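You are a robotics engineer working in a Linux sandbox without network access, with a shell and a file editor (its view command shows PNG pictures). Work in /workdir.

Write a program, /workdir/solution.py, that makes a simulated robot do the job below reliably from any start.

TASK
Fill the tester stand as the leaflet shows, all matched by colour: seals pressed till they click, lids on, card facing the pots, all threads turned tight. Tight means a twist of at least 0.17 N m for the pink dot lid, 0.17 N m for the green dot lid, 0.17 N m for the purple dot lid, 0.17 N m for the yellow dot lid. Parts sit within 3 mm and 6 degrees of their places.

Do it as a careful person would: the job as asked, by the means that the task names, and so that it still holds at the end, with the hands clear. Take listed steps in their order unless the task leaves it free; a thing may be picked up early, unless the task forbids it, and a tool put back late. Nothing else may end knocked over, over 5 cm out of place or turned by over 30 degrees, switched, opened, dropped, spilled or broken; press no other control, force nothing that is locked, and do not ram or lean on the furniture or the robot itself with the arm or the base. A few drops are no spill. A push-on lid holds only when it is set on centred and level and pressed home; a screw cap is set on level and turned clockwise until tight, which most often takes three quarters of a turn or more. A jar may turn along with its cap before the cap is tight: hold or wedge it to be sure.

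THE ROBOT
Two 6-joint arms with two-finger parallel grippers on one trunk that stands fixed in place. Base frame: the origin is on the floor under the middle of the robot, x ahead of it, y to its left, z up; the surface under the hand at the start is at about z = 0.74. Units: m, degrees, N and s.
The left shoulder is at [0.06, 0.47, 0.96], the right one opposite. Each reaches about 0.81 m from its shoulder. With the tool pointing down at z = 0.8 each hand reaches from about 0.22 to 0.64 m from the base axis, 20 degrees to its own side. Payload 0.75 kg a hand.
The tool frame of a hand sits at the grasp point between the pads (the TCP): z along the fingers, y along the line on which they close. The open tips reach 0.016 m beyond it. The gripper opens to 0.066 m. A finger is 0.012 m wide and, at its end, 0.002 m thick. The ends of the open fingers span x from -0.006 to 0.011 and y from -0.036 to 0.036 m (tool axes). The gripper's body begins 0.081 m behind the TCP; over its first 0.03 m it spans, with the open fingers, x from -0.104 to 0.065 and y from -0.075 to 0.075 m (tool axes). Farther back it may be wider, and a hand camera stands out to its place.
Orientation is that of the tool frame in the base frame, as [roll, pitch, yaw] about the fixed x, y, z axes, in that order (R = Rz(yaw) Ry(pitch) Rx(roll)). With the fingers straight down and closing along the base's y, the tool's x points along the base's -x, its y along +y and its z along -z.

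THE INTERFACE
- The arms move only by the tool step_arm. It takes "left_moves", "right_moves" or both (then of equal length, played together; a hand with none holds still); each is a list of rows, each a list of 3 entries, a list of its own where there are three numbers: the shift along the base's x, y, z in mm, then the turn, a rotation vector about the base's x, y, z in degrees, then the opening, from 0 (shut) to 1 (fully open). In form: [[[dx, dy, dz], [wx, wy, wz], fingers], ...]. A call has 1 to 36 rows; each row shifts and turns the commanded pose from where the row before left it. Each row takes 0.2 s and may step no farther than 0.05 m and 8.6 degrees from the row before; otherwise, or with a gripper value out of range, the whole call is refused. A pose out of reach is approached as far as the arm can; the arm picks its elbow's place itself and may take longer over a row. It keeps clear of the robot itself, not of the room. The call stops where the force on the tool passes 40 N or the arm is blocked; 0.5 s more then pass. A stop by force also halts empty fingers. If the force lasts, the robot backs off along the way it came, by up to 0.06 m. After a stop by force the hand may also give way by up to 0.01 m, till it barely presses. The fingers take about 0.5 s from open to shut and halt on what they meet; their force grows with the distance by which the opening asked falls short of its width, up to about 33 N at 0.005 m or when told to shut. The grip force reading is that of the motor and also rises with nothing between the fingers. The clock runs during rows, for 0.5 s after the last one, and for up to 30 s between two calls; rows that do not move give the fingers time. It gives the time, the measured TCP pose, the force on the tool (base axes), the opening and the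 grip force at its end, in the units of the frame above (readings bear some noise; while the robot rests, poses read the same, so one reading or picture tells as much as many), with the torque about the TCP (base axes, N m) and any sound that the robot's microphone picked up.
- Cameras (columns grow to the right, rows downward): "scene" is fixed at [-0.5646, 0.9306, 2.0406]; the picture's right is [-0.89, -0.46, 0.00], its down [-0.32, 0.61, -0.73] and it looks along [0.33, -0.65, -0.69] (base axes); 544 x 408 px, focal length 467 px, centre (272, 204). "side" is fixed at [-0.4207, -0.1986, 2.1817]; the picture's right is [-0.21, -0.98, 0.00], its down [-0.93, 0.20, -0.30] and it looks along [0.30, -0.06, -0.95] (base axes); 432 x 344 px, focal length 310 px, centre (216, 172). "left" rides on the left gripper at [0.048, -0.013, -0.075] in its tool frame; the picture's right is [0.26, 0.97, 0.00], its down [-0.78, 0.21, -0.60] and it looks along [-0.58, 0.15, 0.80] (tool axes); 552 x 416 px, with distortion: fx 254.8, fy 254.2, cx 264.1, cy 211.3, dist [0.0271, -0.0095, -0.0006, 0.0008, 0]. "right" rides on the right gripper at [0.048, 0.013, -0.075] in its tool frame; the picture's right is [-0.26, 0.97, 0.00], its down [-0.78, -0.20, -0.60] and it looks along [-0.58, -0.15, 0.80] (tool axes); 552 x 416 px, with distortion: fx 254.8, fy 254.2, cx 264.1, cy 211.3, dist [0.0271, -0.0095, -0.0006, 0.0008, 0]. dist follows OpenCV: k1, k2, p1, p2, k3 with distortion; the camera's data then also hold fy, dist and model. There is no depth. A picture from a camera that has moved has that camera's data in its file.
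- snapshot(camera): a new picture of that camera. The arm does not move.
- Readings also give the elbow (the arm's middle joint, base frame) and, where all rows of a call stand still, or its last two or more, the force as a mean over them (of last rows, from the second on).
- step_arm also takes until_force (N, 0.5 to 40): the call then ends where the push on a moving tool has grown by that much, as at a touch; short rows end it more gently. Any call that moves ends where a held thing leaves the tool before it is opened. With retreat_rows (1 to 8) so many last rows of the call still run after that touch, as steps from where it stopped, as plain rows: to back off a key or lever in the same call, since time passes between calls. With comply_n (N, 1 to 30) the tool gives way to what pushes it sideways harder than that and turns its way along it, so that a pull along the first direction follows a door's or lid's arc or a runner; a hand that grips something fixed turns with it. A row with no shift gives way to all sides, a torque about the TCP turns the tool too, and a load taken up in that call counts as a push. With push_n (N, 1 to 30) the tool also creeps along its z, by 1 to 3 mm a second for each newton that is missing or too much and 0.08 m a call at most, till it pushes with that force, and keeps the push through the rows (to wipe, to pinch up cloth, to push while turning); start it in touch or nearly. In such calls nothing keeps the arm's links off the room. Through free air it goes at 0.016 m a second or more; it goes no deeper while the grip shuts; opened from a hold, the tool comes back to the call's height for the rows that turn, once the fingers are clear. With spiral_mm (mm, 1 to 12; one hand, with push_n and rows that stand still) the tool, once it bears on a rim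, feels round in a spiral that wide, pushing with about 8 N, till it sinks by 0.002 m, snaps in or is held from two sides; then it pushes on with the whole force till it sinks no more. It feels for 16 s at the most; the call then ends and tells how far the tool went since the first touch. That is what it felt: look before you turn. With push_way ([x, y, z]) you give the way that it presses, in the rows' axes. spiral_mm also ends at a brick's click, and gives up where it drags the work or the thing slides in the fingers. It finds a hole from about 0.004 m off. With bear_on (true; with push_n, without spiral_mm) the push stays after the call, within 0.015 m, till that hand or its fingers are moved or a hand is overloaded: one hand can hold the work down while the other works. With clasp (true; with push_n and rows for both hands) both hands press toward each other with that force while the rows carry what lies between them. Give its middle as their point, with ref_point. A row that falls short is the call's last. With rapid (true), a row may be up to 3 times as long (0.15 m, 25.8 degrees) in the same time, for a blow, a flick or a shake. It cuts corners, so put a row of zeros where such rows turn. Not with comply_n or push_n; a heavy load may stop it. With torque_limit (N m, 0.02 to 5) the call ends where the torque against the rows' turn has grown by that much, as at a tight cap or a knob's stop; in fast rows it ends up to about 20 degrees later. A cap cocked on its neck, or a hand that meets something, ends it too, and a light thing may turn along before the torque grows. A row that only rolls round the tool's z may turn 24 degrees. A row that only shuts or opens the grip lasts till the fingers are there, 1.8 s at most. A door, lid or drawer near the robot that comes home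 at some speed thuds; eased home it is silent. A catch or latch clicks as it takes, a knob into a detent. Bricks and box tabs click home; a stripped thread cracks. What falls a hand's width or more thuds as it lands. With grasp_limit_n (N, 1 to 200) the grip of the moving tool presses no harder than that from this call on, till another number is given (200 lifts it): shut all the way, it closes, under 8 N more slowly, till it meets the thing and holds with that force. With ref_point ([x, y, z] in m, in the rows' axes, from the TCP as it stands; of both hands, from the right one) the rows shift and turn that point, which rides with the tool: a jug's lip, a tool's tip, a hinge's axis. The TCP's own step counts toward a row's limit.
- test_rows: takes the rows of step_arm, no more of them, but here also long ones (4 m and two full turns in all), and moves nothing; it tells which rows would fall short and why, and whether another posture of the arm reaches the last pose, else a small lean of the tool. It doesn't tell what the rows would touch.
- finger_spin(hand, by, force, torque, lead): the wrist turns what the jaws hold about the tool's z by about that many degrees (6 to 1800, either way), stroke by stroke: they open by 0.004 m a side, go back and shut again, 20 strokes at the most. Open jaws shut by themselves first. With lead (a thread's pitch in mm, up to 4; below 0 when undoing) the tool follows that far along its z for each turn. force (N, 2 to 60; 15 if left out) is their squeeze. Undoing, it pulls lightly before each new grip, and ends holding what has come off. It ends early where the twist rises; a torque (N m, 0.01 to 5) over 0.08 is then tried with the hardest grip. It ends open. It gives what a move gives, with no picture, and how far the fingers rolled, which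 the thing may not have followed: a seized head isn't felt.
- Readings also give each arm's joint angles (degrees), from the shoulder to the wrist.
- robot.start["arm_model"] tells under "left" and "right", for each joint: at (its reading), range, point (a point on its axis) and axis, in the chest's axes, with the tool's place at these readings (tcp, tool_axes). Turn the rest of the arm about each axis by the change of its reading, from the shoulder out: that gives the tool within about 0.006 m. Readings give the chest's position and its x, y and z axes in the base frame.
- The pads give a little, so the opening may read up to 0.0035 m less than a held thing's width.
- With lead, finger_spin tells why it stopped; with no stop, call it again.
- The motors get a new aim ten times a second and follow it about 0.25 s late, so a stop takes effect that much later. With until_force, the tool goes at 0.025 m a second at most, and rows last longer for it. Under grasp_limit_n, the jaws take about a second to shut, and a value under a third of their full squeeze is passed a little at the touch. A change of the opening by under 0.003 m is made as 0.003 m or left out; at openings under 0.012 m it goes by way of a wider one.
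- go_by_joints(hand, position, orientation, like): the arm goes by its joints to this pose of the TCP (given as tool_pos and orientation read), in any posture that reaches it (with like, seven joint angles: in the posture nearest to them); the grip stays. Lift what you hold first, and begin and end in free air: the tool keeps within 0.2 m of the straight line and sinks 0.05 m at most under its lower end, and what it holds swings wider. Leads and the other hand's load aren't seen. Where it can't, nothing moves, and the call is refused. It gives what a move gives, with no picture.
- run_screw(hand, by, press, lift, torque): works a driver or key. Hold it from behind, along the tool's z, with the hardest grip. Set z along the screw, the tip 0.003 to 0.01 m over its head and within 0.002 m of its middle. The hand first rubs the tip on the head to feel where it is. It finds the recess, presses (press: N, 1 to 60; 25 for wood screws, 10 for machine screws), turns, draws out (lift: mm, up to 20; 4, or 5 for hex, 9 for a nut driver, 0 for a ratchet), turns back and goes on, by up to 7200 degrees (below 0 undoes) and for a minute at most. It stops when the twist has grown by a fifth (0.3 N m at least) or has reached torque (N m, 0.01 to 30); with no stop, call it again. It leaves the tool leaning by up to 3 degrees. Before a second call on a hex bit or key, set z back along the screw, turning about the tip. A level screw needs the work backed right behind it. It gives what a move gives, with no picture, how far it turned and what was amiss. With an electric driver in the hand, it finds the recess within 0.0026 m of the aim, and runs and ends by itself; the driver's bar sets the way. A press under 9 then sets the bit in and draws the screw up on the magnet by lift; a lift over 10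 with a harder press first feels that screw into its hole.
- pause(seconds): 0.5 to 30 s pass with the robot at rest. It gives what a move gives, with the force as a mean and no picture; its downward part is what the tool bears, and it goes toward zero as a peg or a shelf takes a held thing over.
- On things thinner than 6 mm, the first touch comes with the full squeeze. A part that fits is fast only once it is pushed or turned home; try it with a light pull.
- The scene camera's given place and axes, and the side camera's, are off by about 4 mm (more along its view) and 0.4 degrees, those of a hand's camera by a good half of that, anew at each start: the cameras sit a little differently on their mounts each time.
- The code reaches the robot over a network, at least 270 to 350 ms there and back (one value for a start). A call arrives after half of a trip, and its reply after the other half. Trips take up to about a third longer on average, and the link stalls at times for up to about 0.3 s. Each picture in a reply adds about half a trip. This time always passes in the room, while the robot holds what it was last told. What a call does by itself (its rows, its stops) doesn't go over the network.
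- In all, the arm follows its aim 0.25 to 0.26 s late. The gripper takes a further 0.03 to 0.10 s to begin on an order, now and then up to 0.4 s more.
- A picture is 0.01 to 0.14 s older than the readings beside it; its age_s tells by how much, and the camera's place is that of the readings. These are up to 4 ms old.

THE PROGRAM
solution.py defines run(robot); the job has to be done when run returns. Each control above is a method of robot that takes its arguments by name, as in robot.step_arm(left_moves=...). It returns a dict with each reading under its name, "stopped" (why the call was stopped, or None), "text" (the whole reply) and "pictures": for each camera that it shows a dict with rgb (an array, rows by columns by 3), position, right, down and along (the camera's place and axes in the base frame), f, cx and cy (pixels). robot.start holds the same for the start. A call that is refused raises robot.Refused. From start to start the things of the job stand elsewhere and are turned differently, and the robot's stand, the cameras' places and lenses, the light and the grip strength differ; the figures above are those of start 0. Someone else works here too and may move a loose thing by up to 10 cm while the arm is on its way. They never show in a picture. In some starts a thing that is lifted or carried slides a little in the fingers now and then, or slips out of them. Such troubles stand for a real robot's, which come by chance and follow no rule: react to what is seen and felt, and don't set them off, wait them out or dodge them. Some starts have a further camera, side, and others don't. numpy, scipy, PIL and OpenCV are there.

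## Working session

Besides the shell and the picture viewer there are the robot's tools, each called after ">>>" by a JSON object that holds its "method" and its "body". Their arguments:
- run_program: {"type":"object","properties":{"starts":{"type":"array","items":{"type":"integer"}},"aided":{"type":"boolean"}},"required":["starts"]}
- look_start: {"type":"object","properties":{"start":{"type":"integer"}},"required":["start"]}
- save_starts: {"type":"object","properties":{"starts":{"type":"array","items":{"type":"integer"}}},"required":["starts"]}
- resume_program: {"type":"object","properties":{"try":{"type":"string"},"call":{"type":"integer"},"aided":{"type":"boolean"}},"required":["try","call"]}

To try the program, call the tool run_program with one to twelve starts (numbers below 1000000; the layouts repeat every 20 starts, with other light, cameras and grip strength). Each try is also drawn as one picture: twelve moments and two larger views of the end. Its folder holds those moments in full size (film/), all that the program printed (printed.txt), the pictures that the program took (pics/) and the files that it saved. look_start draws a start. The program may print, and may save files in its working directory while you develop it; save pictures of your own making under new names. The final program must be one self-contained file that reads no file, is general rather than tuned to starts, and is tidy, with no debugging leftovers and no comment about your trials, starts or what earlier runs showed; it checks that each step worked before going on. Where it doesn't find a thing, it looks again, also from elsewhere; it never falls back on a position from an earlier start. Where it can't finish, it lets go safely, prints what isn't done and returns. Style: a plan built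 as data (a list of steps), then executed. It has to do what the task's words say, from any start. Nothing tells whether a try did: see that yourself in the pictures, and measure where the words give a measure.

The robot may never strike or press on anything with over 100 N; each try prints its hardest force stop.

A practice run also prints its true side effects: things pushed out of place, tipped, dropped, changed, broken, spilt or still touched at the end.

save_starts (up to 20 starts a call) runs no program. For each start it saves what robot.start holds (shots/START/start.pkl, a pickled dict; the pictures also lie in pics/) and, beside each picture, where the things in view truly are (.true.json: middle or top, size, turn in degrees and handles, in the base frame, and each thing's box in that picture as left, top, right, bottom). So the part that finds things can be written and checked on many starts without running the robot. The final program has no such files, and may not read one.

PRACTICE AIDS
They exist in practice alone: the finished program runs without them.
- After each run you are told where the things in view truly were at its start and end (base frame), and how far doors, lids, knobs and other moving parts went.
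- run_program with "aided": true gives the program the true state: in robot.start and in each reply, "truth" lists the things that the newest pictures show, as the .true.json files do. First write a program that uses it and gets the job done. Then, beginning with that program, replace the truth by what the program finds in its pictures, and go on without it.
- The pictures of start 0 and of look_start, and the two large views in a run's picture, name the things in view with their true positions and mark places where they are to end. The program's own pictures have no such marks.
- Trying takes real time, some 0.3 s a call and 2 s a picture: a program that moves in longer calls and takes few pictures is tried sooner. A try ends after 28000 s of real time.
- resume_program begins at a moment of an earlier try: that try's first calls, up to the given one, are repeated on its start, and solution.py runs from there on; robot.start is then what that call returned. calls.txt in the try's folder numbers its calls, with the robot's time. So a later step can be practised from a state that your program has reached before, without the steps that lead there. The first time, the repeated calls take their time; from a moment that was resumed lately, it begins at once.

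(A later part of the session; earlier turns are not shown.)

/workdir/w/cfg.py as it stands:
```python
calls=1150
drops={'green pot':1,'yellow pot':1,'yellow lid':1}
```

```bash
cd /workdir/w && sed -n 420,845p job.py; cat main.py
```

```text
            return self.stand_grip(self.stand.p, self.stand.yaw, *grip)

        self.approach(self.use_at_stand(hand), self.stand, pose, 0.75)
        hand.settle(*pose(), pose()[1][:, 2])
        hand.go(*pose(), push=(0, 0, -4))
        self.close(hand, 0.0235)
        poses = way(hand, grip) or [pose()]
        p, R = poses[-1]
        if hand.play([inverse(hand.hand, *hand.reading(*pose)) for pose in poses]):
            hand.go(p + 0.7 * at_height(p - hand.pose()[0], 0), R, 0.005)
        hand.play([hand.q], push=(0, 0, 0), learn=False)
        self.stand.p = at_height(hand.pose()[0], TABLE)
        hand.grip(0.7)
        self.find(self.stand, hand)

    # ------------------------------------------------------------ gripping

    def clearance(self, p, R, width, *but):
        points = hand_points(width) @ R.T + p
        near = [thing for thing in self.others(*but) if norm(thing.p - p) < 0.25]
        return min([solid.distance(thing.local(points)).min() for thing in near for solid in thing.solids[:2]], default=1.0)

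    def approach(self, hand, thing, pose, opening, back=HOVER, aside=0.0):
        """Hovers before the pose until a picture from there confirms it."""
        for _ in range(3):
            p, R = pose()
            hover = p - back * R[:, 2]
            if not hand.reaches(hover, R, -0.008):
                break
            hand.travel(hover + aside * R[:, 1], R, opening=opening)
            if not self.see(hand, hand.look(), thing):
                self.find(thing, hand if thing is self.stand else None)
                break
            moved = norm(pose()[0] - p)
            if moved < 0.008:
                return
            if moved > 0.025:
                break
        raise Trouble(f'the {thing.name} is not where it was')

    @staticmethod
    def close(hand, width):
        if not max(width - 0.004, 0.0004) < hand.grip(0.0) < width + 0.004:
            raise Trouble('the fingers closed on the wrong width')

    def grasp(self, hand, thing, pose, aside=0.0):
        _, opening, width = GRIP[thing.kind]
        self.approach(self.use_at_stand(hand), self.stand if thing in self.seated else thing, pose, opening, aside=aside)
        self.seated = [other for other in self.seated if other is not thing]
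        p, R = pose()
        if aside:
            hand.go(p - 0.04 * R[:, 2], R, 0.015)
        hand.settle(p, R, R[:, 2])
        self.close(hand, width)
        p, R = hand.pose()
        upright = thing.R[:, 2] - R[:, 1] * (R[:, 1] @ thing.R[:, 2])
        sideways = R[:, 1] * np.sign(R[:, 1] @ thing.R[:, 1] + 1e-9)
        thing.R = np.c_[np.cross(sideways, upright / norm(upright)), sideways, upright / norm(upright)]
        thing.p = thing.p - R[:, 1] * (R[:, 1] @ (thing.p - p))
        hand.take_hold(thing)
        hand.source = p, R
        hand.go(p + UP * (0.03 if thing is self.card else 0.02), R, 0.01)
        self.see_held(hand, hand.look())

    def see_held(self, hand, view):
        """Finds how the held thing sits in the fingers, where it may have slid."""
        thing, (p, R) = hand.held, hand.pose()
        if not hand.still_holds():
            raise Trouble(f'the {thing.name} slipped out')
        if thing is not self.card:
            seeds = [(thing.p - UP * down + R[:, 0] * along, thing.R) for down in (0, 0.004, 0.008, 0.012) for along in (0, -0.004, 0.004)]
            if self.locate(view, thing, np.kron(np.eye(2), R) @ SLIDING, 0, seeds, p + R @ PAD, enough=0.64, ample=0.64) is not None:
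                hand.take_hold(thing)

    def sight(self, hand):
        """Looks at the stand, and at what the hand holds."""
        view, before = hand.look(), self.stand.world(list(WELLS.values()))
        seen = self.see(hand, view, self.stand)
        if hand.held:
            self.see_held(hand, view)
        if not seen:
            self.find(self.stand, hand)
        if not seen or norm(self.stand.world(list(WELLS.values())) - before, axis=1).max() > 0.025:
            raise Trouble('the stand is not where it was')

    def line_up(self, hand, pose, tolerance):
        """Comes down to a pose just above the stand, and corrects it by pictures."""
        p, R = pose()
        hand.go(p + UP * 0.008, R, 0.012, push=(0, 0, 0))
        hand.go(p, R, 0.006)
        for _ in range(4):
            self.sight(hand)
            miss = norm(hand.miss(*pose())[:2])
            hand.nudge(*pose())
            if miss < tolerance:
                break

    def let_go(self, hand, opening):
        hand.play([hand.q], push=(0, 0, 0), learn=False)
        hand.held = None
        hand.grip(opening)

    def recover(self):
        """Draws the hands up after a trouble. What is carried stays in the hand."""
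        for hand in self.hands:
            if not hand.parked and hand.command:
                if not hand.still_holds():
                    self.let_go(hand, max(hand.opening, min(1.0, hand.width / 0.066 + 0.2)))
                with suppress(Trouble):
                    hand.rise_to(hand.free_height())

    def withdraw(self):
        """Puts back what is still held, and takes both hands clear."""
        for hand in self.hands:
            if hand.held:
                (p, R), opening = hand.source, GRIP[hand.held.kind][1]
                with suppress(Trouble):
                    self.use(hand).travel(p + UP * 0.012, R)
                    hand.lower(p, R, 4, 2)
                self.let_go(hand, opening)
            with suppress(Trouble):
                hand.park()

    # ------------------------------------------------------------ pots, seals and lids

    def seat_of(self, thing):
        return self.stand.world(WELLS[thing.colour] + UP * SEAT[thing.kind][0])

    def best_grip(self, hand, tilt, thing, base, axes, preferred, *ignored):
        """The cost and the attitude of the best grip on a round thing at this pose, at a tilt from its axis."""
        height, opening, _ = GRIP[thing.kind]
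        options = [(np.inf, None)]
        for heading in range(0, 360, 10):
            R = axes @ attitude(heading, tilt)
            p = base + axes[:, 2] * height - R @ PAD
            slant = np.degrees(np.arccos(np.clip(-R[2, 2], -1, 1)))
            if slant < 52 and all(hand.reaches(place, R, spare) for place, spare in (
                    (p, 0.004), (at_height(p, CARRY_HEIGHT), 0.004), (p - HOVER * R[:, 2], -0.002))):
                lowest = p[2] + (hand_points(0.066 * opening) @ R[2]).min()
                room = min(self.clearance(p, R, 0.066 * opening, *ignored), lowest - TABLE, trunk_gap(p, R))
                options.append((abs(wrap(bearing(-R[:, 0]) - preferred)) / 40 + (slant / 23) ** 4 + 1000 * max(0, 0.003 - room), R))
        return min(options, key=lambda option: option[0])

    def seat_grip(self, hand, tilt, thing):
        own = [self.parts[kind, thing.colour] for kind in KINDS]
        return self.best_grip(hand, tilt, thing, self.seat_of(thing), self.stand.R, self.stand.yaw + 90, *own)

    def take(self, thing, tilts, later_cost, limit):
        """Takes a round thing by the grip that costs least, with what the tilt costs later. Returns the hand, if any does."""
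        choices = [(limit, None, None)]
        for hand, tilt in itertools.product(self.hands, tilts):
            later = later_cost(hand, tilt)
            if later < limit:
                cost, R = self.best_grip(hand, tilt, thing, thing.p, thing.R, hand.radial(thing.p), thing)
                choices.append((cost + later, hand, R))
        _, hand, R = min(choices, key=lambda choice: choice[0])
        if hand:
            self.grasp(hand, thing, lambda: (thing.world(UP * GRIP[thing.kind][0]) - R @ PAD, R))
        return hand

    def pick_up(self, thing):
        """Takes a round thing so that it can be set on its seat, if need be after setting it down afresh."""
        self.pick_ups[thing] += 1
        thing.astray |= self.pick_ups[thing] > 2
        for _ in range(3):
            if thing.astray and thing not in self.seated:
                self.find(thing)
                looker = self.use(self.nearest_hand(thing.p))
                view = looker.overlook(thing.p, distance=0.2)
                if view:
                    self.see(looker, view, thing)
            hand = self.take(thing, range(0, 46, 3), lambda hand, tilt: tilt / 7 + self.seat_grip(hand, tilt, thing)[0], 32)
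            if hand:
                return hand
            self.set_upright(thing)
        raise Trouble(f'the {thing.name} does not stay upright')

    def set_upright(self, thing):
        """Takes a thing any way it can, and sets it down on the free table so that it is upright or tips upright."""
        hand = self.take(thing, range(0, 181, 10), lambda hand, tilt: tilt / 10, 50)
        if not hand:
            raise Trouble(f'no hand can take the {thing.name}')
        tilt, places = np.degrees(np.arccos(np.clip(-hand.hold[1][2, 2], -1, 1))), []
        tilt = min(tilt, max(tilt - 32, 30), 50)
        for spot in self.free_spots:
            cost, R = self.best_grip(hand, tilt, thing, spot + UP * 0.004, np.eye(3), hand.radial(spot), thing)
            crowded = any(norm(other.local(spot) / (other.solids[0].half + 0.045), np.inf) < 1 for other in self.others(thing))
            places.append((cost + 10 * crowded + 15 * norm(spot[:2] - [0.42, 0]), spot, R))
        cost, spot, R = min(places, key=lambda place: place[0], default=(np.inf, None, None))
        if cost == np.inf:
            raise Trouble(f'there is no room to set the {thing.name} down')
        hand.travel(at_height(spot - R @ PAD, CARRY_HEIGHT), R)
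        hand.carry()
        p = hand.pose()[0] - UP * (thing.lowest() - TABLE)
        hand.go(p + UP * 0.008, R, 0.012)
        hand.lower(p, R, 4, 2)
        self.let_go(hand, 1.0)
        hand.go(p - 0.05 * R[:, 2], R, 0.012)
        thing.astray = True

    def holder(self, thing):
        return next((self.use(hand) for hand in self.hands if hand.held is thing), None)

    def set_on(self, kind, colour):
        thing, opening = self.parts[kind, colour], GRIP[kind][1]
        hand = self.holder(thing) or self.pick_up(thing)
        tilt = np.degrees(np.arcsin(-hand.hold[1][0, 2]))
        cost, grip = self.seat_grip(hand, tilt, thing)
        heading = bearing(-grip[:, 0]) if cost < np.inf else hand.radial(self.seat_of(thing))

        def pose(above, ahead=0.0):
            R = attitude(heading, tilt)
            R = turn(np.degrees(np.cross(R @ hand.hold[1][:, 2], UP))) @ R
            return self.seat_of(thing) + rz(heading) @ [ahead, 0, above] - R @ hand.hold[0], R

        hand.travel(*pose(CARRY_HEIGHT - 0.01 - pose(0)[0][2], -0.0007 * tilt))
        self.sight(hand)
        for ahead in (0, 0.0015, -0.0015):
            self.line_up(hand, lambda: pose(SEAT[kind][1] + 0.004, ahead), 0.0015)
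            if hand.feel_in(*pose(0, ahead)) < 0.003:
                break
        if -hand.miss(*pose(0))[2] > SEAT[kind][1] / 2 + 0.002:
            raise Trouble(f'the {thing.name} does not go down')
        self.let_go(hand, min(opening, 0.93))
        thing.p, thing.R = self.seat_of(thing), np.eye(3)
        self.seated.append(thing)
        hand.go(hand.pose()[0] + UP * 0.045, hand.pose()[1], 0.015)
        if not (self.sits(hand, hand.look(), thing) or self.sits(hand, hand.overlook(thing.p, distance=0.22), thing)):
            raise Trouble(f'the {thing.name} does not sit right')

    def sits(self, hand, view, thing):
        """Whether the picture shows the thing on its seat."""
        if not (view and self.see(hand, view, self.stand)):
            return False
        if thing.kind == 'seal':
            return view.shows_seal(thing)
        seat = self.seat_of(thing)
        seeds = [(seat + UP * up, np.eye(3)) for up in (0, 0.004, 0.008)]
        if self.locate(view, thing, UNSETTLED, 0.008, seeds, enough=0.45, ample=0.6) is None:
            return False
        if norm((thing.p - seat)[:2]) > 0.003 or thing.p[2] - seat[2] > 0.004:
            return False
        thing.p, thing.R = seat, np.eye(3)
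        return True

    def bear_on(self, hand, thing, height, opening, turned=0.0):
        """Sets the tips of the parted fingers on a seated thing, and tells how much higher than expected they meet it.

        The fingers lie across the line of the arm, or turned so far from that, because there both bear alike.
        """
        def pose(heading=self.stand.yaw + 90):
            R = attitude(heading)
            return thing.p + UP * (height + 0.002) - R @ TIP, R

        self.approach(hand, self.stand, pose, opening, 0.035)
        p, R = pose(hand.radial(thing.p) + turned)
        hand.settle(p, R, -UP)
        hand.lower(p - UP * 0.002, R, 2, 8)
        above = 0.002 - hand.miss(p, R)[2]
        if above < -0.0045:
            raise Trouble(f'the fingers miss the {thing.name}')
        return above

    def press_seal(self, colour):
        seal = self.parts['seal', colour]
        hand = self.use_at_stand(self.nearest_hand(seal.p))
        if not any(self.snaps(hand, seal) for _ in range(2)):
            raise Misplaced(f'the {seal.name} did not click')
        seal.p = self.seat_of(seal) - UP * 0.002

    def snaps(self, hand, seal):
        """Presses harder and harder till the click is heard."""
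        self.bear_on(hand, seal, 0.0063, 0.35)
        hand.sounds, q = '', hand.q
        for force in (26, 34, 41, 47):
            if 'snap' in hand.sounds or not hand.play([q] * 3, push=(0, 0, -force)):
                break
        hand.play([hand.q] * 3, push=(0, 0, 0), learn=False)
        hand.rise_to(CARRY_HEIGHT)
        return 'snap' in hand.sounds

    def screw_on(self, colour):
        """Runs the lid down, and twists it till it has several times borne more than the twist asked."""
        lid, heights, torques = self.parts['lid', colour], [], []
        hand = self.use_at_stand(self.nearest_hand(lid.p))
        self.run_down(hand, lid)
        for _ in range(6):
            heights.append(self.bear_on(hand, lid, 0.024, 0.58, SWEEP / 2))
            torques += self.twist(hand, lid)
            if len(heights) > 2 and min(heights) > 0.0025:
                raise Misplaced(f'the {lid.name} does not run down its thread')
            if len(torques) > 8 and sorted(torques)[-3] > TIGHT:
                return
        raise Trouble(f'the {lid.name} is not tight')

    def run_down(self, hand, lid):
        """Runs the lid down its thread in two strokes of the wrist, with a push that keeps the pot from turning."""
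        def pose(heading=self.stand.yaw + 90):
            R = attitude(heading)
            return self.seat_of(lid) + UP * 0.0135 - R @ [0.0005, 0, PAD[2]], R

        self.approach(hand, self.stand, pose, 0.93, 0.04)
        for _ in range(2):
            hand.roll_to(-155)
            hand.settle(*pose(hand.radial(lid.p) + 155), -UP)
            self.close(hand, GRIP['lid'][2])
            for angle in (0, 155):
                hand.play([hand.q] * 2, push=(0, 0, -12))
                hand.roll_to(angle)
            self.let_go(hand, 0.93)
            hand.rise_to(0.84)
        hand.roll_to(0)
        lid.p = self.seat_of(lid) - UP * 0.004

    @staticmethod
    def twist(hand, lid):
        """Turns the lid by the fingertips under a firm, slanting push that wedges the pot in its well. Returns the torques met."""
        middle, R, way, force, torques = hand.p + hand.R @ TIP, hand.R, rz(hand.radial(lid.p)) @ [0.22, 0, -0.975], 28, []
        path = [inverse(hand.hand, middle - rz(-angle) @ R @ TIP, rz(-angle) @ R) for angle in range(0, SWEEP + 1, 4)]
        for part in [path[:1] * 3, path[:1] * 2, *np.split(np.array(path[1:]), 4)]:
            if not hand.play(part, push=force * way):
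                break
            torques.append(hand.torque - ROLL_FRICTION)
            force += np.clip(0.8 * (34 - hand.force), -4, 5)
        hand.play([hand.q] * 3, push=(0, 0, 0), learn=False)
        hand.rise_to(CARRY_HEIGHT)
        return torques[2:]

    # ------------------------------------------------------------ the card

    @staticmethod
    def card_grip(p, R, tilt):
        """The pose of fingers that pinch the top of a card, tipped along it."""
        axes = R @ attitude(0, tilt)
        return p + R @ [-0.03, 0, GRIP['card'][0]] - axes @ PAD, axes

    def card_tilt(self, hand, *places):
        return next((tilt for tilt in range(0, 37, 3) if all(hand.reaches(*self.card_grip(*place, tilt), 0.006) for place in places)), 36)

    def pick_up_card(self):
        card, hand = self.card, self.hands[0]
        tilt = self.card_tilt(hand, (card.p + UP * 0.04, card.R), (self.stand.world(SLOT + UP * 0.07), self.stand.R @ ry(-CARD_SLANT)))
        self.grasp(hand, card, lambda: self.card_grip(card.p, card.R, tilt), aside=-0.05)
        return hand

    def second_view(self):
        """The right hand's picture of the slot, placed so that the stand is where the left hand saw it."""
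        hand, p, R, seen_by = self.hands[1], self.stand.p, self.stand.R, self.stand_seen_by
        for heading in (50, 60, 40):
            view = hand.overlook(self.stand.world(SLOT + UP * 0.05), self.stand.yaw + 90 + heading, 0.4, 20)
            if view and self.see(hand, view, self.stand):
                back = R @ self.stand.R.T
                view.eye, view.axes = back @ (view.eye - self.stand.p) + p, back @ view.axes
                displace(self.body(self.stand), p - self.stand.p, back, self.stand.p)
                self.stand_seen_by = seen_by
                yield view

    def watch_card(self, hand):
        """Finds how the card sits in the fingers, whose own camera sees it only edge-on."""
        card, (p, R) = self.card, hand.pose()
        freedom = np.kron(np.eye(2), R) * [0.005, 0.0002, 0.005, 0.2, 5, 0.3]
        seeds = [(card.p - UP * down, card.R) for down in (0, 0.006, 0.012, -0.006, 0.018)]
        if not any(self.locate(view, card, freedom, 0, seeds, p + R @ PAD, enough=0.5, ample=0.7) is not None for view in self.second_view()):
            raise Trouble('the card cannot be made out in the hand')
        hand.take_hold(card)

    def insert_card(self):
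        """Dips the near corner into the slot, draws it against the slot's end and lets the far corner sink."""
        card = self.card
        hand = self.holder(card) or self.pick_up_card()

        def pose(inside, above):
            """The card's near corner so far from its place along the slot, and so far above the rail."""
            R = self.stand.R @ ry(-CARD_SLANT) @ hand.hold[1].T
            return self.stand.world(at_height(SLOT + card.foot, RAIL_TOP) + [inside, 0, above]) - R @ hand.lever(), R

        hand.travel(*pose(0.01, 0.04))
        self.sight(hand)
        self.watch_card(hand)
        self.line_up(hand, lambda: pose(0.008, 0.006), 0.001)
        hand.lower(*pose(0.008, -0.009), 8, 0)
        self.watch_card(hand)
        if self.stand.local(card.world(card.foot))[2] > RAIL_TOP - 0.005:
            raise Trouble('the card misses the slot')
        hand.feel([pose(inside, -0.009)[0] for inside in np.linspace(0.006, -0.005, 6)], pose(0, 0)[1])
        self.let_go(hand, GRIP['card'][1])
        hand.go(hand.pose()[0] + UP * 0.045, hand.pose()[1], 0.01)

    def card_lean(self):
        """Makes sure that the card is down in the slot, and tells how far it leans to the rear."""
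        card = self.card
        for view in self.second_view():
            slot, R = self.stand.world(SLOT), self.stand.R
            seeds = [(slot, R @ turn([lean, 0, 0])) for lean in (0, 5, -5)]
            if self.locate(view, card, np.kron(np.eye(2), R) @ SLOTTED, 0, seeds, enough=0.55, ample=0.9) is not None:
                off, askew = (card.p - slot) @ R, rotvec(R.T @ card.R)
                if abs(off[0]) > 0.004 or off[2] > 0.005 or abs(askew[1]) > 2.5:
                    raise Misplaced('the card is not down in the slot')
                self.locate(view, card, np.kron(np.eye(2), R) @ (SLOTTED * [0.3, 1, 0.1, 1, 0, 1]), 0, [(slot, R @ turn([askew[0], 0, 0]))])
                return -rotvec(R.T @ card.R)[0]
        self.find(card)
        raise Misplaced('the card is not in the slot')

    def straighten_card(self):
        for tolerated in (1.3, 1.3, 1.7, 2.1, 2.5):
            lean = self.card_lean()
            if abs(lean) < tolerated:
                return
            self.rock_card(lean)
        raise Trouble('the card still leans')

    def rock_card(self, lean):
        """Tips a leaning card right over, which sets its foot against one side of the slot, and then back flat onto that side."""
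        hand, start = self.use_at_stand(self.hands[0]), 0.0016 * abs(lean)
        tilt = self.card_tilt(hand, (self.stand.world(SLOT + UP * 0.05), self.stand.R))

        def pose(over=start):
            return self.card_grip(self.stand.world(SLOT + [0, over * np.sign(lean), 0]), self.stand.R, tilt)

        self.approach(hand, self.stand, pose, 0.25)
        self.line_up(hand, pose, 0.001)
        for first, last in ((start, 0.0155), (0.0155, -0.006), (-0.006, -0.0086)):
            hand.feel([pose(over)[0] for over in np.linspace(first, last, int(abs(last - first) / 0.001) + 2)], pose()[1])
        hand.grip(0.45)
        hand.go(hand.pose()[0] + UP * 0.045, hand.pose()[1], 0.01)


# ---------------------------------------------------------------- the plan

Step = namedtuple('Step', 'what action arguments', defaults=[()])
ATTEMPTS = 6

PLAN = [
    Step('find the stand and the parts', Job.survey),
    Step('bring the stand within reach', Job.bring_stand),
    *[Step(f'set the {colour} pot in its well', Job.set_on, ('pot', colour)) for colour in COLOURS],
    *[step for colour in COLOURS for step in (Step(f'lay the {colour} seal on its pot', Job.set_on, ('seal', colour)),
                                              Step(f'press the {colour} seal till it clicks', Job.press_seal, (colour,)))],
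    *[step for colour in COLOURS for step in (Step(f'set the {colour} lid on its pot', Job.set_on, ('lid', colour)),
                                              Step(f'screw the {colour} lid tight', Job.screw_on, (colour,)))],
    Step('put the card in the slot, facing the pots', Job.insert_card),
    Step('stand the card straight', Job.straighten_card),
]


def run(robot):
    job, failures, done = Job(robot), Counter(), 0
    while done < len(PLAN) and max(failures.values(), default=0) < ATTEMPTS:
        step = PLAN[done]
        try:
            step.action(job, *step.arguments)
            done += 1
        except Trouble as trouble:
            print(f'Trouble with "{step.what}": {trouble}.')
            failures[step] += 1
            job.recover()
            done -= isinstance(trouble, Misplaced)
    job.withdraw()
    print('The stand is filled.' if done == len(PLAN) else 'Not done: ' + '; '.join(step.what for step in PLAN[done:]) + '.')
```

```bash
cd /workdir/w && cat core.py arm.py; cat e12.py; cat mk.sh mkf.sh
```

```text
"""Fills the tester stand: pots, seals and lids matched by colour, then the header card.

The stand is first drawn to a place where both arms reach all its wells. Every thing is found by fitting its shape
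to the pictures of the hand cameras. PLAN, at the end of the file, lists the steps; run() works through them.
"""
import itertools
from collections import Counter, namedtuple
from contextlib import suppress

import cv2
import numpy as np
from scipy.spatial.transform import Rotation

norm = np.linalg.norm


class Trouble(Exception):
    """A step has not worked this time."""


class Misplaced(Trouble):
    """A step cannot work before the step ahead of it is done again."""


# ---------------------------------------------------------------- the arms

DOWN = np.diag([-1.0, 1.0, -1.0])
UP = np.array([0.0, 0.0, 1.0])
SHOULDER = {'left': np.array([0.06, 0.47, 0.96]), 'right': np.array([0.06, -0.47, 0.96])}
UPPER_ARM, FOREARM, HAND = np.array([0.06, 0.0, 0.3]), 0.3, 0.2
JOINT_STIFFNESS = np.radians([43, 265, 227, 10, 37, 10.4])


def turn(vector):
    return Rotation.from_rotvec(vector, degrees=True).as_matrix()


def rz(angle):
    return turn([0, 0, angle])


def ry(angle):
    return turn([0, angle, 0])


def rotvec(R):
    return Rotation.from_matrix(R).as_rotvec(degrees=True)


def wrap(angle, period=360.0):
    return (angle + period / 2) % period - period / 2


def bearing(v):
    return np.degrees(np.arctan2(v[1], v[0]))


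def at_height(p, z):
    return np.array([p[0], p[1], z])


def forward(hand, q):
    """Tool position, tool axes and Jacobian (per degree) at the joint angles q."""
    R0 = rz(q[0])
    R1 = R0 @ ry(q[1])
    R2 = R1 @ ry(q[2])
    R3 = R2 @ rz(q[3])
    R4 = R3 @ ry(q[4])
    R5 = R4 @ rz(q[5])
    base = SHOULDER[hand]
    elbow = base + R1 @ UPPER_ARM
    wrist = elbow + R2[:, 2] * FOREARM
    p = wrist + R5[:, 2] * HAND
    axes = [(base, R0[:, 2]), (base, R0[:, 1]), (elbow, R1[:, 1]), (elbow, R2[:, 2]), (wrist, R3[:, 1]), (wrist, R4[:, 2])]
    J = np.array([np.r_[np.cross(a, p - o), a] for o, a in axes]).T * np.pi / 180
    return p, R5, J


def inverse(hand, p, R):
    w = p - HAND * R[:, 2] - SHOULDER[hand]
    upper = norm(UPPER_ARM)
    d = min(norm(w), upper + FOREARM - 1e-4)
    line = np.degrees(np.arctan2(np.hypot(w[0], w[1]), w[2]))
    shoulder = line - np.degrees(np.arccos((upper ** 2 + d * d - FOREARM ** 2) / (2 * upper * d)) + np.arctan2(UPPER_ARM[0], UPPER_ARM[2]))
    forearm = line + np.degrees(np.arccos((FOREARM ** 2 + d * d - upper ** 2) / (2 * FOREARM * d)))
    M = (rz(bearing(w)) @ ry(forearm)).T @ R
    return np.array([bearing(w), shoulder, forearm - shoulder, bearing(M[:2, 2]),
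                     np.degrees(np.arccos(np.clip(M[2, 2], -1, 1))), bearing([-M[2, 0], M[2, 1]])])


class Arm:
    """One arm, in the poses that its motors read. Aims lead the wanted joint angles by sag, friction and load."""

    def __init__(self, robot, hand):
        self.robot, self.hand = robot, hand
        self.bias, self.way, self.push = np.zeros((2, 6)), np.zeros(6), np.zeros(3)
        self.sounds = ''
        self.read(robot.start)
        self.opening = min(self.width / 0.066, 1.0)
        self.command, self.adrift = None, True

    def read(self, reply):
        hand = self.hand
        self.stopped = reply.get('stopped')
        self.p = np.array(reply[hand + '_tool_pos'])
        self.joints = [float(angle) for angle in reply[hand + '_joint angles']]
        q = np.delete(self.joints, 2)
        q *= [-1, 1, 1, -1, 1, -1] if hand == 'left' else 1
        p, _, J = forward(hand, q)
        self.q = q + np.linalg.pinv(J[:3]) @ (self.p - p)
        self.R = forward(hand, self.q)[1]
        self.width = reply[hand + '_gripper_width']
        self.sounds += reply.get('heard') or ''
        self.force, self.torque = norm(reply[hand + '_wrist_force']), -self.R[:, 2] @ reply[hand + '_torque']

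    def call(self, control, **arguments):
        try:
            reply = control(**arguments)
        except self.robot.Refused as refusal:
            self.halt()
            raise Trouble(f'the {self.hand} arm refused a move: {refusal}') from refusal
        self.read(reply)
        return reply

    def start_at(self, p, R):
        """Goes to a free pose by the joints, after which the commanded pose is known."""
        angles = Rotation.from_matrix(R).as_euler('xyz', degrees=True)
        self.call(self.robot.go_by_joints, hand=self.hand, position=p.tolist(), orientation=angles.tolist(), like=self.joints)
        self.command, self.adrift = (p, R), False

    def halt(self):
        """After a stop, the commanded pose is known only roughly."""
        self.command, self.adrift, self.push = self.aim(self.q), True, np.zeros(3)

    def regain(self):
        """Makes the commanded pose known again; the hand has to be in free air."""
        with suppress(Trouble):
            self.start_at(*self.aim(self.q))

    def aim(self, q, way=0.0, push=(0, 0, 0)):
        p, _, J = forward(self.hand, q)
        out = norm((p - SHOULDER[self.hand])[:2])
        sag = np.array([0, -2.2 * out, -0.6, 0, 0, 0])
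        friction = np.array([0.22, 0.2 + out, 0.45, 0.1, 0.11, 0.25]) * way
        bias = (self.bias[0] * (1 - way) + self.bias[1] * (1 + way)) / 2
        return forward(self.hand, q + sag + friction + bias + np.degrees(J[:3].T @ push) / JOINT_STIFFNESS)[:2]

    def play(self, path, push=None, opening=None, learn=True):
        """Runs a list of joint poses, a row each, while the push on the work changes evenly to the given force."""
        push = self.push if push is None else np.array(push, float)
        self.opening = self.opening if opening is None else opening
        poses, last, way = [], self.q, np.zeros(6)
        for k, q in enumerate(path, 1):
            moving = np.abs(q - last) > 0.03
            way, last = np.where(moving, np.sign(q - last), way), np.where(moving, q, last)
            poses.append(self.aim(q, np.where(way, way, 0.6 * self.way), self.push + (push - self.push) * k / len(path)))
        self.way, self.push = np.where(way, way, self.way), push
        rows = []
        for p, R in poses:
            shift, spin = p - self.command[0], rotvec(R @ self.command[1].T)
            rolling = norm(shift) < 1e-6 and norm(np.cross(spin, R[:, 2])) < 1e-3
            parts = int(max(norm(shift) / 0.049, norm(spin) / (23.5 if rolling else 8.5))) + 1
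            rows += [[(1000 * shift / parts).tolist(), (spin / parts).tolist(), float(self.opening)]] * parts
            self.command = (p, R)
        for first in range(0, len(rows), 36):
            reply = self.call(self.robot.step_arm, **{self.hand + '_moves': rows[first:first + 36]})
            gave_way = norm(push) > 20 and self.force < 8
            if self.stopped or gave_way or 'short by' in reply['text']:
                self.halt()
                return False
        if learn and not push.any():
            self.bias = np.clip(self.bias + 0.4 * (way == [[-1], [1]]) * (path[-1] - self.q), -0.7, 0.7)
        return True

    def move(self, p, R, step=0.04, **options):
        """Moves along a straight line; the wrist rolls the way that its range allows."""
        goal = inverse(self.hand, p, R)
        count = int(max(norm(p - self.p) / step, abs(goal[5] - self.q[5] - goal[0] + self.q[0]) / 7.5, norm(rotvec(R @ self.R.T)) / 7.5)) + 1
        path = [inverse(self.hand, self.p + (p - self.p) * t, forward(self.hand, self.q + (goal - self.q) * t)[1])
                for t in np.arange(1, count + 1) / count]
        return self.play(path, **options)

    def trim(self, poses, joints, lever, **options):
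        """Small moves of the point at the lever (tool axes) by few joints, which the friction upsets least."""
        weight = np.array([1, 1, 1 in joints, 0.002, 0.002, 0.05])
        J = forward(self.hand, self.q)[2]
        J[:3] += np.cross(J[3:].T, self.R @ lever).T
        solver = np.linalg.pinv(J * weight[:, None] * np.isin(range(6), joints)) * weight
        changes = [solver @ np.r_[p - self.p + (R - self.R) @ lever, np.radians(rotvec(R @ self.R.T))] for p, R in poses]
        return self.play([self.q + change * (np.abs(change) > 0.06) for change in changes], **options)

    def grip(self, opening):
        self.opening = opening
        self.call(self.robot.step_arm, **{self.hand + '_moves': [[[0, 0, 0], [0, 0, 0], float(opening)]] * 4})
        if self.stopped:
            self.halt()
        return self.width
def mkplan(colours=COLOURS):
    return ([('survey',),('bring_stand',)]+[('set_on','pot',c) for c in colours]+[s for c in colours for s in (('set_on','seal',c),('press_seal',c))]
      +[s for c in colours for s in (('set_on','lid',c),('screw_on',c))]+[('insert_card',),('straighten_card',)])
def run(robot):
    global SPY
    SPY=Spy(robot); job=Job(SPY); cfg={}; exec(open('/workdir/w/cfg.py').read(),cfg); k=0
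    if cfg.get('resume') and robot.start['time_s']>1:
        run_,call=cfg['resume']; k,st=pickle.load(open(f'/workdir/runs/{run_}/states.pkl','rb'))[call]; restore(job,st); k=cfg.get('first',k); SPY.n=call; SPY.log=SPY.log*(call+1)
    states={}; plan=mkplan(cfg.get('colours',COLOURS))[:cfg.get('stop')]; failures=Counter()
    DROPS.update(cfg.get('drops',{})); plan=cfg['edit'](plan) if 'edit' in cfg else plan
    if 'hook' in cfg: cfg['hook'](globals(),job)
    try:
        while k<len(plan) and SPY.n<cfg.get('calls',1000) and max(failures.values(),default=0)<cfg.get('attempts',6):
            step=plan[k]; states[SPY.n]=(k,state(job)); say('=====',k,*step)
            try: getattr(job,step[0])(*step[1:]); k+=1
            except Trouble as t:
                say('TROUBLE',t); failures[k]+=1
                job.recover(); k-=isinstance(t,Misplaced)
        job.withdraw()
        if k<len(plan): print('NOT DONE',plan[k])
    except Exception: say(traceback.format_exc()); print(traceback.format_exc()[-200:])
    pickle.dump(states,open('states.pkl','wb')); dump(); say(report(job)) if SPY.tr else 0; print(SPY.n,report(job) if SPY.tr else '')
cd /workdir/w; cat core.py arm.py vis.py job.py harness.py e12.py > ../solution.py; python -c "import sys; sys.path.insert(0,\"/workdir\"); import solution"; date
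cd /workdir/w; cat core.py arm.py vis.py job.py main.py > ../solution.py; python -c "import sys; sys.path.insert(0,\"/workdir\"); import solution"; date
```

```bash
cd /workdir/w && cat vis.py
```

```text
# ---------------------------------------------------------------- the things

TABLE, TRAY_FLOOR = 0.74, 0.744
COLOURS = ('pink', 'green', 'purple', 'yellow')
MATERIALS = COLOURS + ('wood', 'grey', 'dark', 'black', 'ground', 'vague')
WOOD, GREY, DARK, _, GROUND, VAGUE = range(len(COLOURS), len(MATERIALS))
CHROMA = np.array([[1, -1, 0], [1, 1, -2]]) / np.sqrt([[2], [6]])
HUES = np.array([[0.45, 0.17], [-0.42, 0.03], [0.18, -0.33], [0.16, 0.73],
                 [0.14, 0.35], [0.02, 0.05], [0.2, 0.35], [0.1, 0.2], [0.06, 0.17], [0, 0]])
TABLE_HUE = np.array([0.07, 0.23])
BRIGHTNESS = np.array([0, 0, 0, 0, 0, 0, -0.45, -1.0, 0, 0])

DECK, WELL_FLOOR, RAIL_TOP, FILM = 0.0198, 0.0123, 0.0283, 1e-5
WELLS = {colour: np.array([(k - 1.5) * 0.074, -0.0074, WELL_FLOOR]) for k, colour in enumerate(COLOURS)}
SLOT, TAG_Y = np.array([0.0, 0.047, WELL_FLOOR]), -0.0445
PATCH = {'pot': (0.025, 0.03, 0.1), 'seal': (0.006, 0.028, 0.06), 'lid': (0.024, 0.022, 0.048)}
ANY_WAY_UP = [rz(heading) @ ry(tilt) for tilt, count in ((0, 1), (20, 8), (42, 12), (66, 16), (90, 18), (145, 8), (180, 1))
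              for heading in np.arange(count) * 360 / count]
POSTURES = {'pot': ANY_WAY_UP, 'seal': ANY_WAY_UP[:9], 'lid': ANY_WAY_UP}


class Solid:
    """An upright cylinder (a radius) or box (two half sizes). A hollow one is cut out of those listed before it."""

    def __init__(self, material, size, low, high, at=(0, 0), hollow=False):
        self.material, self.hollow = MATERIALS.index(material), hollow
        self.radius = size if np.isscalar(size) else None
        self.centre = np.array([at[0], at[1], (low + high) / 2])
        self.half = np.r_[np.broadcast_to(size, 2), (high - low) / 2]

    def span(self, eye, rays):
        """How far along each ray it enters and leaves."""
        eye = eye - self.centre
        with np.errstate(all='ignore'):
            a, b = (-self.half - eye) / rays, (self.half - eye) / rays
            near, far = np.minimum(a, b).max(1), np.maximum(a, b).min(1)
            if self.radius:
                square, linear = (rays[:, :2] ** 2).sum(1), rays[:, :2] @ eye[:2]
                root = np.sqrt(linear ** 2 - square * (eye[:2] @ eye[:2] - self.radius ** 2))
                near, far = np.maximum(near, (-linear - root) / square), np.minimum(far, (-linear + root) / square)
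        return near, far

    def outline(self, eye):
        """Pairs of neighbouring points along its edges, as seen from the eye."""
        if self.radius:
            def rim(degrees, z):
                return np.c_[self.radius * np.cos(np.radians(degrees)), self.radius * np.sin(np.radians(degrees)), z + 0 * degrees]
            towards = eye - self.centre
            side = np.degrees(np.arccos(min(self.radius / (norm(towards[:2]) + 1e-9), 1)))
            ring = np.arange(0, 360, 6.0)
            pairs = [np.stack([rim(ring, z), rim(ring + 0.1, z)], 1) for z in (-self.half[2], self.half[2])]
            lines = [(rim(np.array([bearing(towards) + s]), 0)[0], 2) for s in (-side, side)]
        else:
            pairs = []
            lines = [(np.roll([0, a, b], axis) * self.half, axis) for axis in range(3) for a in (-1, 1) for b in (-1, 1)]
        for middle, axis in lines:
            count = int(min(self.half[axis] / 0.001, 20 + self.half[axis] / 0.006))
            steps = (2 * np.arange(count) + 1.0 - count) / max(count, 1) * self.half[axis]
            pairs.append(middle + (steps[:, None] + [0, 1e-4])[..., None] * np.eye(3)[axis])
        return np.concatenate(pairs) + self.centre

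    def distance(self, points):
        d = np.abs(points - self.centre)
        d = np.c_[norm(d[:, :2], axis=1) - self.radius, d[:, 2] - self.half[2]] if self.radius else d - self.half
        return norm(np.maximum(d, 0), axis=1) + np.minimum(d.max(1), 0)


def solids_of(kind, colour):
    """The shape of a thing, above the middle of its underside."""
    if kind == 'pot':
        return [Solid(colour, 0.0241, 0.013, 0.03), Solid(colour, 0.0212, 0.03, 0.042), Solid('vague', 0.0241, 0, 0.013),
                Solid(colour, 0.0188, 0.03, 0.042 + FILM, hollow=True), Solid('grey', 0.0188, 0.03, 0.0328), Solid(colour, 0.0241, -FILM, 0)]
    if kind == 'seal':
        return [Solid(colour, 0.0209, 0.0047, 0.0063), Solid(colour, 0.0065, 0.0063, 0.016)]
    if kind == 'lid':
        return [Solid('grey', 0.0247, 0, 0.024), Solid(colour, 0.0168, 0.024, 0.024 + FILM)]
    if kind == 'card':
        return [Solid('dark', (0.075, 0.001), 0.012, 0.1), Solid('vague', (0.075, 0.001), 0, 0.012),
                Solid('black', (0.075, FILM), 0.08, 0.1, (0, -0.001)), Solid('wood', (0.075, 0.001), 0.1, 0.1 + FILM)]
    solids = [Solid('wood', (0.15, 0.055), 0, DECK), Solid('dark', (0.15, 0.008), DECK, RAIL_TOP, SLOT)]
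    for tag, well in WELLS.items():
        solids += [Solid(tag, (0.018, 0.006), DECK, DECK + FILM, (well[0], TAG_Y)),
                   Solid('dark', 0.025, WELL_FLOOR - FILM, DECK + FILM, well, hollow=True),
                   Solid('wood', 0.0251, WELL_FLOOR - 0.001, WELL_FLOOR, well)]
    return solids


class Thing:
    def __init__(self, kind, colour=None):
        self.kind, self.colour, self.solids = kind, colour, solids_of(kind, colour)
        self.name = f'{colour} {kind}' if colour else kind
        self.p, self.R, self.astray = None, np.eye(3), False
        self.foot = np.array([-0.075 * (kind == 'card'), 0, 0])

    def local(self, points):
        return (points - self.p) @ self.R

    def world(self, points):
        return np.asarray(points) @ self.R.T + self.p

    @property
    def yaw(self):
        return bearing(self.R[:, 0])

    def lowest(self):
        return min(self.world(solid.outline(UP))[..., 2].min() for solid in self.solids)


def displace(things, shift, spin, pivot):
    for thing in things:
        thing.p, thing.R = spin @ (thing.p - pivot) + pivot + shift, spin @ thing.R


def first_hits(things, eye, rays):
    """The material that each ray meets first (table or tray where it meets nothing), and after how many of its lengths."""
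    nearest, seen = np.full(len(rays), np.inf), np.full(len(rays), GROUND)
    for thing in things:
        origin, ways = thing.local(eye), rays @ thing.R
        depth, material = np.full(len(rays), np.inf), seen.copy()
        for solid in thing.solids:
            near, far = solid.span(origin, ways)
            hit = (near <= depth) & (depth < far) if solid.hollow else (0 < near) & (near < far) & (near < depth)
            depth[hit], material[hit] = (far if solid.hollow else near)[hit], solid.material
        seen, nearest = np.where(depth < nearest, material, seen), np.minimum(depth, nearest)
    return seen, nearest


def contrast(a, b):
    """The step in log colour from material a to b: in hue beside a colour, in brightness beside a dark part."""
    coloured = np.minimum(a, b) < WOOD
    steps = np.where(coloured[:, None], (HUES[b] - HUES[a]) @ CHROMA, (BRIGHTNESS[b] - BRIGHTNESS[a])[:, None])
    return steps * (np.maximum(a, b) < VAGUE)[:, None]


# ---------------------------------------------------------------- the hand cameras

def nominal_mount(hand):
    side = -1 if hand == 'left' else 1
    right, along = np.array([-side * 0.2561, 0.9666, 0]), np.array([-0.5769, -side * 0.1528, 0.8024])
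    return np.array([0.048, side * 0.013, -0.075]), Rotation.from_matrix(np.c_[right, np.cross(along, right), along]).as_matrix()


def finger_edges(width):
    """Pairs of points on the fingers' outlines (tool axes), so ordered that the finger lies to their right in a picture."""
    pairs = []
    for s in (-1, 1):
        for a, b, count in (([0.01295, 0.01241, -0.00613], [0.00842, 0.00329, 0.01587], 14), ([0.0069, 0, 0.01587], [0.0004, 0, 0.01587], 8),
                            ([-0.00106, 0, 0.01587], [-0.01547, 0.00397, -0.02413], 16)):
            t = (np.arange(count)[:, None] + 0.5) / count + [0, -s * 1e-3]
            pairs.append((a + t[..., None] * np.subtract(b, a) + [0, width / 2, 0]) * [1, s, 1])
    return np.concatenate(pairs)


class View:
    """A hand camera's picture, with the place of the camera and the part that the fingers hide."""

    def __init__(self, picture, p, R, mount, width, cast=np.zeros(3)):
        self.picture = picture
        self.rgb = cv2.GaussianBlur(picture['rgb'].astype(np.float32), (0, 0), 0.8) + 12
        self.log = np.float32(np.log(cv2.GaussianBlur(self.rgb, (0, 0), 1.0)) - cast)
        self.K = np.array([[picture['f'], 0, picture['cx']], [0, picture['fy'], picture['cy']], [0, 0, 1]])
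        self.eye, self.axes = p + R @ mount[0], R @ mount[1]
        self.clear = np.ones(self.rgb.shape[:2], np.float32)
        finger = np.array([[0.0088, -0.0002, 0.0162], [-0.0013, -0.0002, 0.0162], [0.0088, 0.0036, 0.0162],
                           [0.025, 0.038, -0.046], [-0.034, 0.002, -0.075], [-0.02, 0.07, -0.075]])
        for s in (-1, 1) if width is not None else ():
            corners = self.pixels((finger + [0, width / 2, 0]) * [1, s, 1] @ R.T + p)
            cv2.fillConvexPoly(self.clear, cv2.convexHull(corners.astype(np.int32)), 0)
        self.clear = cv2.erode(self.clear, np.ones((5, 5)), borderValue=0)

    def pixels(self, points):
        c = (points - self.eye) @ self.axes
        x, y = (c[..., k] / np.maximum(c[..., 2], 0.002) for k in (0, 1))
        k1, k2, p1, p2, k3 = self.picture['dist']
        r2 = np.minimum(x * x + y * y, 3)
        scale = 1 + r2 * (k1 + r2 * (k2 + r2 * k3))
        bent = np.stack([x * scale + 2 * p1 * x * y + p2 * (r2 + 2 * x * x), y * scale + p1 * (r2 + 2 * y * y) + 2 * p2 * x * y], -1)
        return np.clip(bent * self.K.diagonal()[:2] + self.K[:2, 2], -2e4, 2e4)

    def on_plane(self, pixel, z):
        ray = self.axes @ np.r_[cv2.undistortPoints(np.float64([[pixel]]), self.K, np.float64(self.picture['dist']))[0, 0], 1]
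        return self.eye + ray * (z - self.eye[2]) / min(ray[2], -0.05)

    @staticmethod
    def sample(image, pixels):
        return cv2.remap(image, pixels.astype(np.float32), None, cv2.INTER_LINEAR)

    def normals(self, pairs):
        tangent = np.diff(self.pixels(pairs), axis=1)[:, 0]
        return tangent[:, ::-1] * [-1, 1] / (norm(tangent, axis=1, keepdims=True) + 1e-12)

    def edges(self, body, others):
        """Points on the body's edges that should show in the picture, their normals there and the colour step across them."""
        pairs = np.concatenate([thing.world(solid.outline(thing.local(self.eye))) for thing in body for solid in thing.solids])
        pairs = pairs[self.sample(self.clear, self.pixels(pairs[:, :1]))[:, 0] > 0.99] if len(pairs) else pairs
        rays = pairs[:, 0] - self.eye
        across = np.cross(rays, pairs[:, 1] - pairs[:, 0])
        across *= (norm(rays, axis=1) / (norm(across, axis=1) + 1e-15) / self.K[0, 0])[:, None]
        seen = first_hits(body + others, self.eye, np.concatenate([rays + across * k for k in (-1.5, -0.1, 0.1, 1.5)]))[0].reshape(4, -1)
        steps = contrast(seen[1], seen[2])
        keep = (seen[0] == seen[1]) & (seen[2] == seen[3]) & steps.any(1)
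        return pairs[keep, 0], self.normals(pairs[keep]), steps[keep]

    def search(self, points, normals, steps, reach):
        """Where each edge is met along its normal, and how strongly: 1 is the expected step."""
        along = np.arange(-reach - 2, reach + 2.1, 0.5)
        pixels = self.pixels(points)
        lines = pixels[:, None] + along[:, None] * normals[:, None]
        profile = self.sample(self.rgb, lines)
        profile = (profile / (profile.mean(1, keepdims=True) + 1e-6) * (steps / (steps ** 2).sum(1, keepdims=True))[:, None]).sum(2)
        clear = self.sample(self.clear, lines) > 0.99
        slope = 1.6 * (profile[:, 4:] - profile[:, :-4]) * (clear[:, 4:] & clear[:, :-4])
        before, peak, after, along = slope[:, :-2], slope[:, 1:-1], slope[:, 2:], along[3:-3]
        peaks = np.maximum(peak, 0) * (peak >= before) * (peak > after)
        best = np.arange(len(points)), (np.sqrt(peaks) * np.exp(-0.5 * (along / reach) ** 2)).argmax(1)
        offset = along[best[1]] + np.clip(0.25 * (before - after)[best] / np.minimum((before - 2 * peak + after)[best], -1e-9), -0.5, 0.5)
        return pixels + offset[:, None] * normals, peaks[best]

    def slide(self, points, normals, steps, shifts):
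        """The one of the shifts at which the edges fit the picture best."""
        some = slice(None, None, len(points) // 160 + 1)
        pixels, score = self.pixels(points[some] + shifts[:, None]), 0
        sides = [pixels + k * normals[some] for k in (-3, 3)]
        score = ((self.sample(self.log, sides[1]) - self.sample(self.log, sides[0])) * steps[some]).sum(2) / (steps[some] ** 2).sum(1)
        score = np.clip(score, -0.3, 0.6) * (self.sample(self.clear, sides[0]) * self.sample(self.clear, sides[1]) > 0.99)
        return shifts[score.sum(1).argmax()]

    def fit(self, model, pivot, freedom, reaches=(7, 4, 3, 3)):
        """Fits a rigid motion about the pivot to the edges that model(shift, spin) gives.

        The columns of freedom are the likely motions (m, degrees). Returns the motion and the share of edges found.
        """
        x, support = np.zeros(freedom.shape[1]), 0.0
        for reach in reaches:
            motion = freedom @ x
            points, normals, steps = model(motion[:3], turn(motion[3:]))
            if len(points) < 12:
                return motion, 0.0
            found, strength = self.search(points, normals, steps, reach)
            pixels = self.pixels(points)
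            miss = ((found - pixels) * normals).sum(1)
            slopes = np.array([((self.pixels(points + 1e-3 * (f[:3] + np.cross(np.radians(f[3:]), points - pivot))) - pixels) * normals).sum(1)
                               for f in freedom.T]).T / 1e-3
            change, tolerance = np.zeros_like(x), np.clip(0.001 * self.K[0, 0] / norm(points - self.eye, axis=1), 1.3, 2.2)
            for k in range(8):
                weight = np.clip(2.5 * strength - 0.25, 0, 1) / (1 + ((miss - slopes @ change) / np.maximum(reach * 0.8 ** k, tolerance)) ** 2) ** 2 / 4
                change = np.linalg.solve(slopes.T @ (slopes * weight[:, None]) + np.eye(len(x)), slopes.T @ (weight * miss) - x)
            x += change
            met = (strength > 0.2) & (np.abs(miss - slopes @ change) < tolerance)
            by_hue = steps.sum(1) ** 2 < 1e-6
            support = min(met[group].sum() / max(group.sum(), 45 * group.mean()) for group in (by_hue, ~by_hue) if group.mean() > 0.25)
        return freedom @ x, support

    def match(self, body, others, pivot, freedom, within=0.0):
        """Moves the body to where the picture shows it, searching so far over the table first. Returns as fit does."""
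        if within:
            edges = self.edges(body, others)
            if len(edges[0]) < 12:
                return np.zeros(6), 0.0
            step = max(0.009 * norm(edges[0].mean(0) - self.eye), within / 20)
            grid = np.arange(-(within // step), within // step + 1) * step
            displace(body, self.slide(*edges, np.array([[x, y, 0] for x in grid for y in grid])), np.eye(3), pivot)
        start = [(thing.p, thing.R) for thing in body]

        def model(shift, spin):
            for thing, pose in zip(body, start):
                thing.p, thing.R = pose
            displace(body, shift, spin, pivot)
            return self.edges(body, others)

        motion, support = self.fit(model, pivot, freedom)
        model(motion[:3], turn(motion[3:]))
        return motion, support

    def rings(self, centre, *radii):
        """The log colours along level circles, as far as all of them are in sight."""
        circle = np.array([rz(angle)[0] for angle in range(0, 360, 15)])
        pixels = self.pixels(centre + np.multiply.outer(radii, circle))
        return self.sample(self.log, pixels)[:, (self.sample(self.clear, pixels) > 0.99).all(0)]

    def shows_lid(self, lid):
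        """Whether the coloured dot has a bright ring round it."""
        ring, dot = self.rings(lid.world(UP * 0.024), 0.0205, 0.012).mean(2)
        return (ring - dot > -0.08).sum() > len(ring) / 2

    def shows_seal(self, seal):
        """Whether the seal's colour covers the soap in the pot."""
        hue = HUES[MATERIALS.index(seal.colour)] - HUES[GREY]
        strength = (self.rings(seal.world(UP * 0.005), 0.008, 0.012, 0.016) @ CHROMA.T - HUES[GREY]) @ hue / (hue @ hue)
        return (strength > 0.52).sum() > 0.85 * max(strength.size, 36)

    def colour_cast(self):
        """How far the colours are off, judged by the table, which is the largest bright surface."""
        hues, brightness = self.log @ CHROMA.T, self.log.mean(2)
        usable = (self.clear > 0) & (self.picture['rgb'].max(2) < 250)
        hues = hues[usable & (brightness > np.percentile(brightness[usable], 75) - 0.3)]
        return (np.median(hues[np.abs(hues[:, 1] - np.percentile(hues[:, 1], 60)) < 0.06], axis=0) - TABLE_HUE) @ CHROMA

    def labels(self):
        """The nearest material by hue for each pixel, or -1 where it is hidden or too dark to tell."""
        label = norm((self.log @ CHROMA.T)[:, :, None] - HUES[:DARK], axis=3).argmin(2)
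        return np.where((self.clear > 0) & (self.rgb.max(2) > 45), label, -1)

    def blobs(self, colour, z, least, most):
        """The middles of the patches of that colour whose size on the plane at z lies between the given widths."""
        _, _, boxes, _ = cv2.connectedComponentsWithStats(np.uint8(self.labels() == MATERIALS.index(colour)))
        middles = []
        for left, top, wide, high, area in boxes[1:]:
            middle = self.on_plane((left + wide / 2 - 0.5, top + high / 2 - 0.5), z)
            if area > 15 and least < max(wide, high) * ((middle - self.eye) @ self.axes[:, 2]) / self.K[0, 0] < most:
                middles.append(middle)
        return middles

    def guesses(self, thing, others):
        """Poses, best first, in which a thing that may lie any way up would cover a stray patch of its colour."""
        colour, labels, guess, found = MATERIALS.index(thing.colour), self.labels(), Thing(thing.kind, thing.colour), []
        steps = np.linspace(-0.048, 0.048, 41)
        for middle in self.blobs(thing.colour, TABLE + 0.03, 0.018, 0.14):
            rays = middle - self.eye + np.array([[x, y, 0] for x in steps for y in steps]) @ self.axes.T
            shown, visible = (self.sample(np.float32(mask), self.pixels(self.eye + rays[None]))[0] > 0.5 for mask in (labels == colour, labels >= 0))
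            known, depth = first_hits(others, self.eye, rays)
            rays, shown, depth = (values[visible & (known != colour)] for values in (rays, shown, depth))
            for guess.R, level in itertools.product(POSTURES[thing.kind], (0.0, 0.02, 0.045)) if shown.sum() > 40 else ():
                ray = rays[shown].mean(0)
                for _ in range(2):
                    guess.p = self.eye + ray * (TABLE + level + 0.018 - self.eye[2]) / min(ray[2], -0.05) - guess.R[:, 2] * PATCH[thing.kind][0]
                    seen, near = first_hits([guess], self.eye, rays)
                    covered = np.isin(seen, (colour, VAGUE)) & (near < depth + 0.03)
                    ray = ray + rays[shown].mean(0) - rays[covered if covered.any() else shown].mean(0)
                found.append(((covered & shown).sum() / (covered | shown).sum() + 0.1 * (guess.R[2, 2] > 0.99), guess.p, guess.R))
        return [pose for overlap, *pose in sorted(found, key=lambda entry: -entry[0])[:10] if overlap > 0.5]
```

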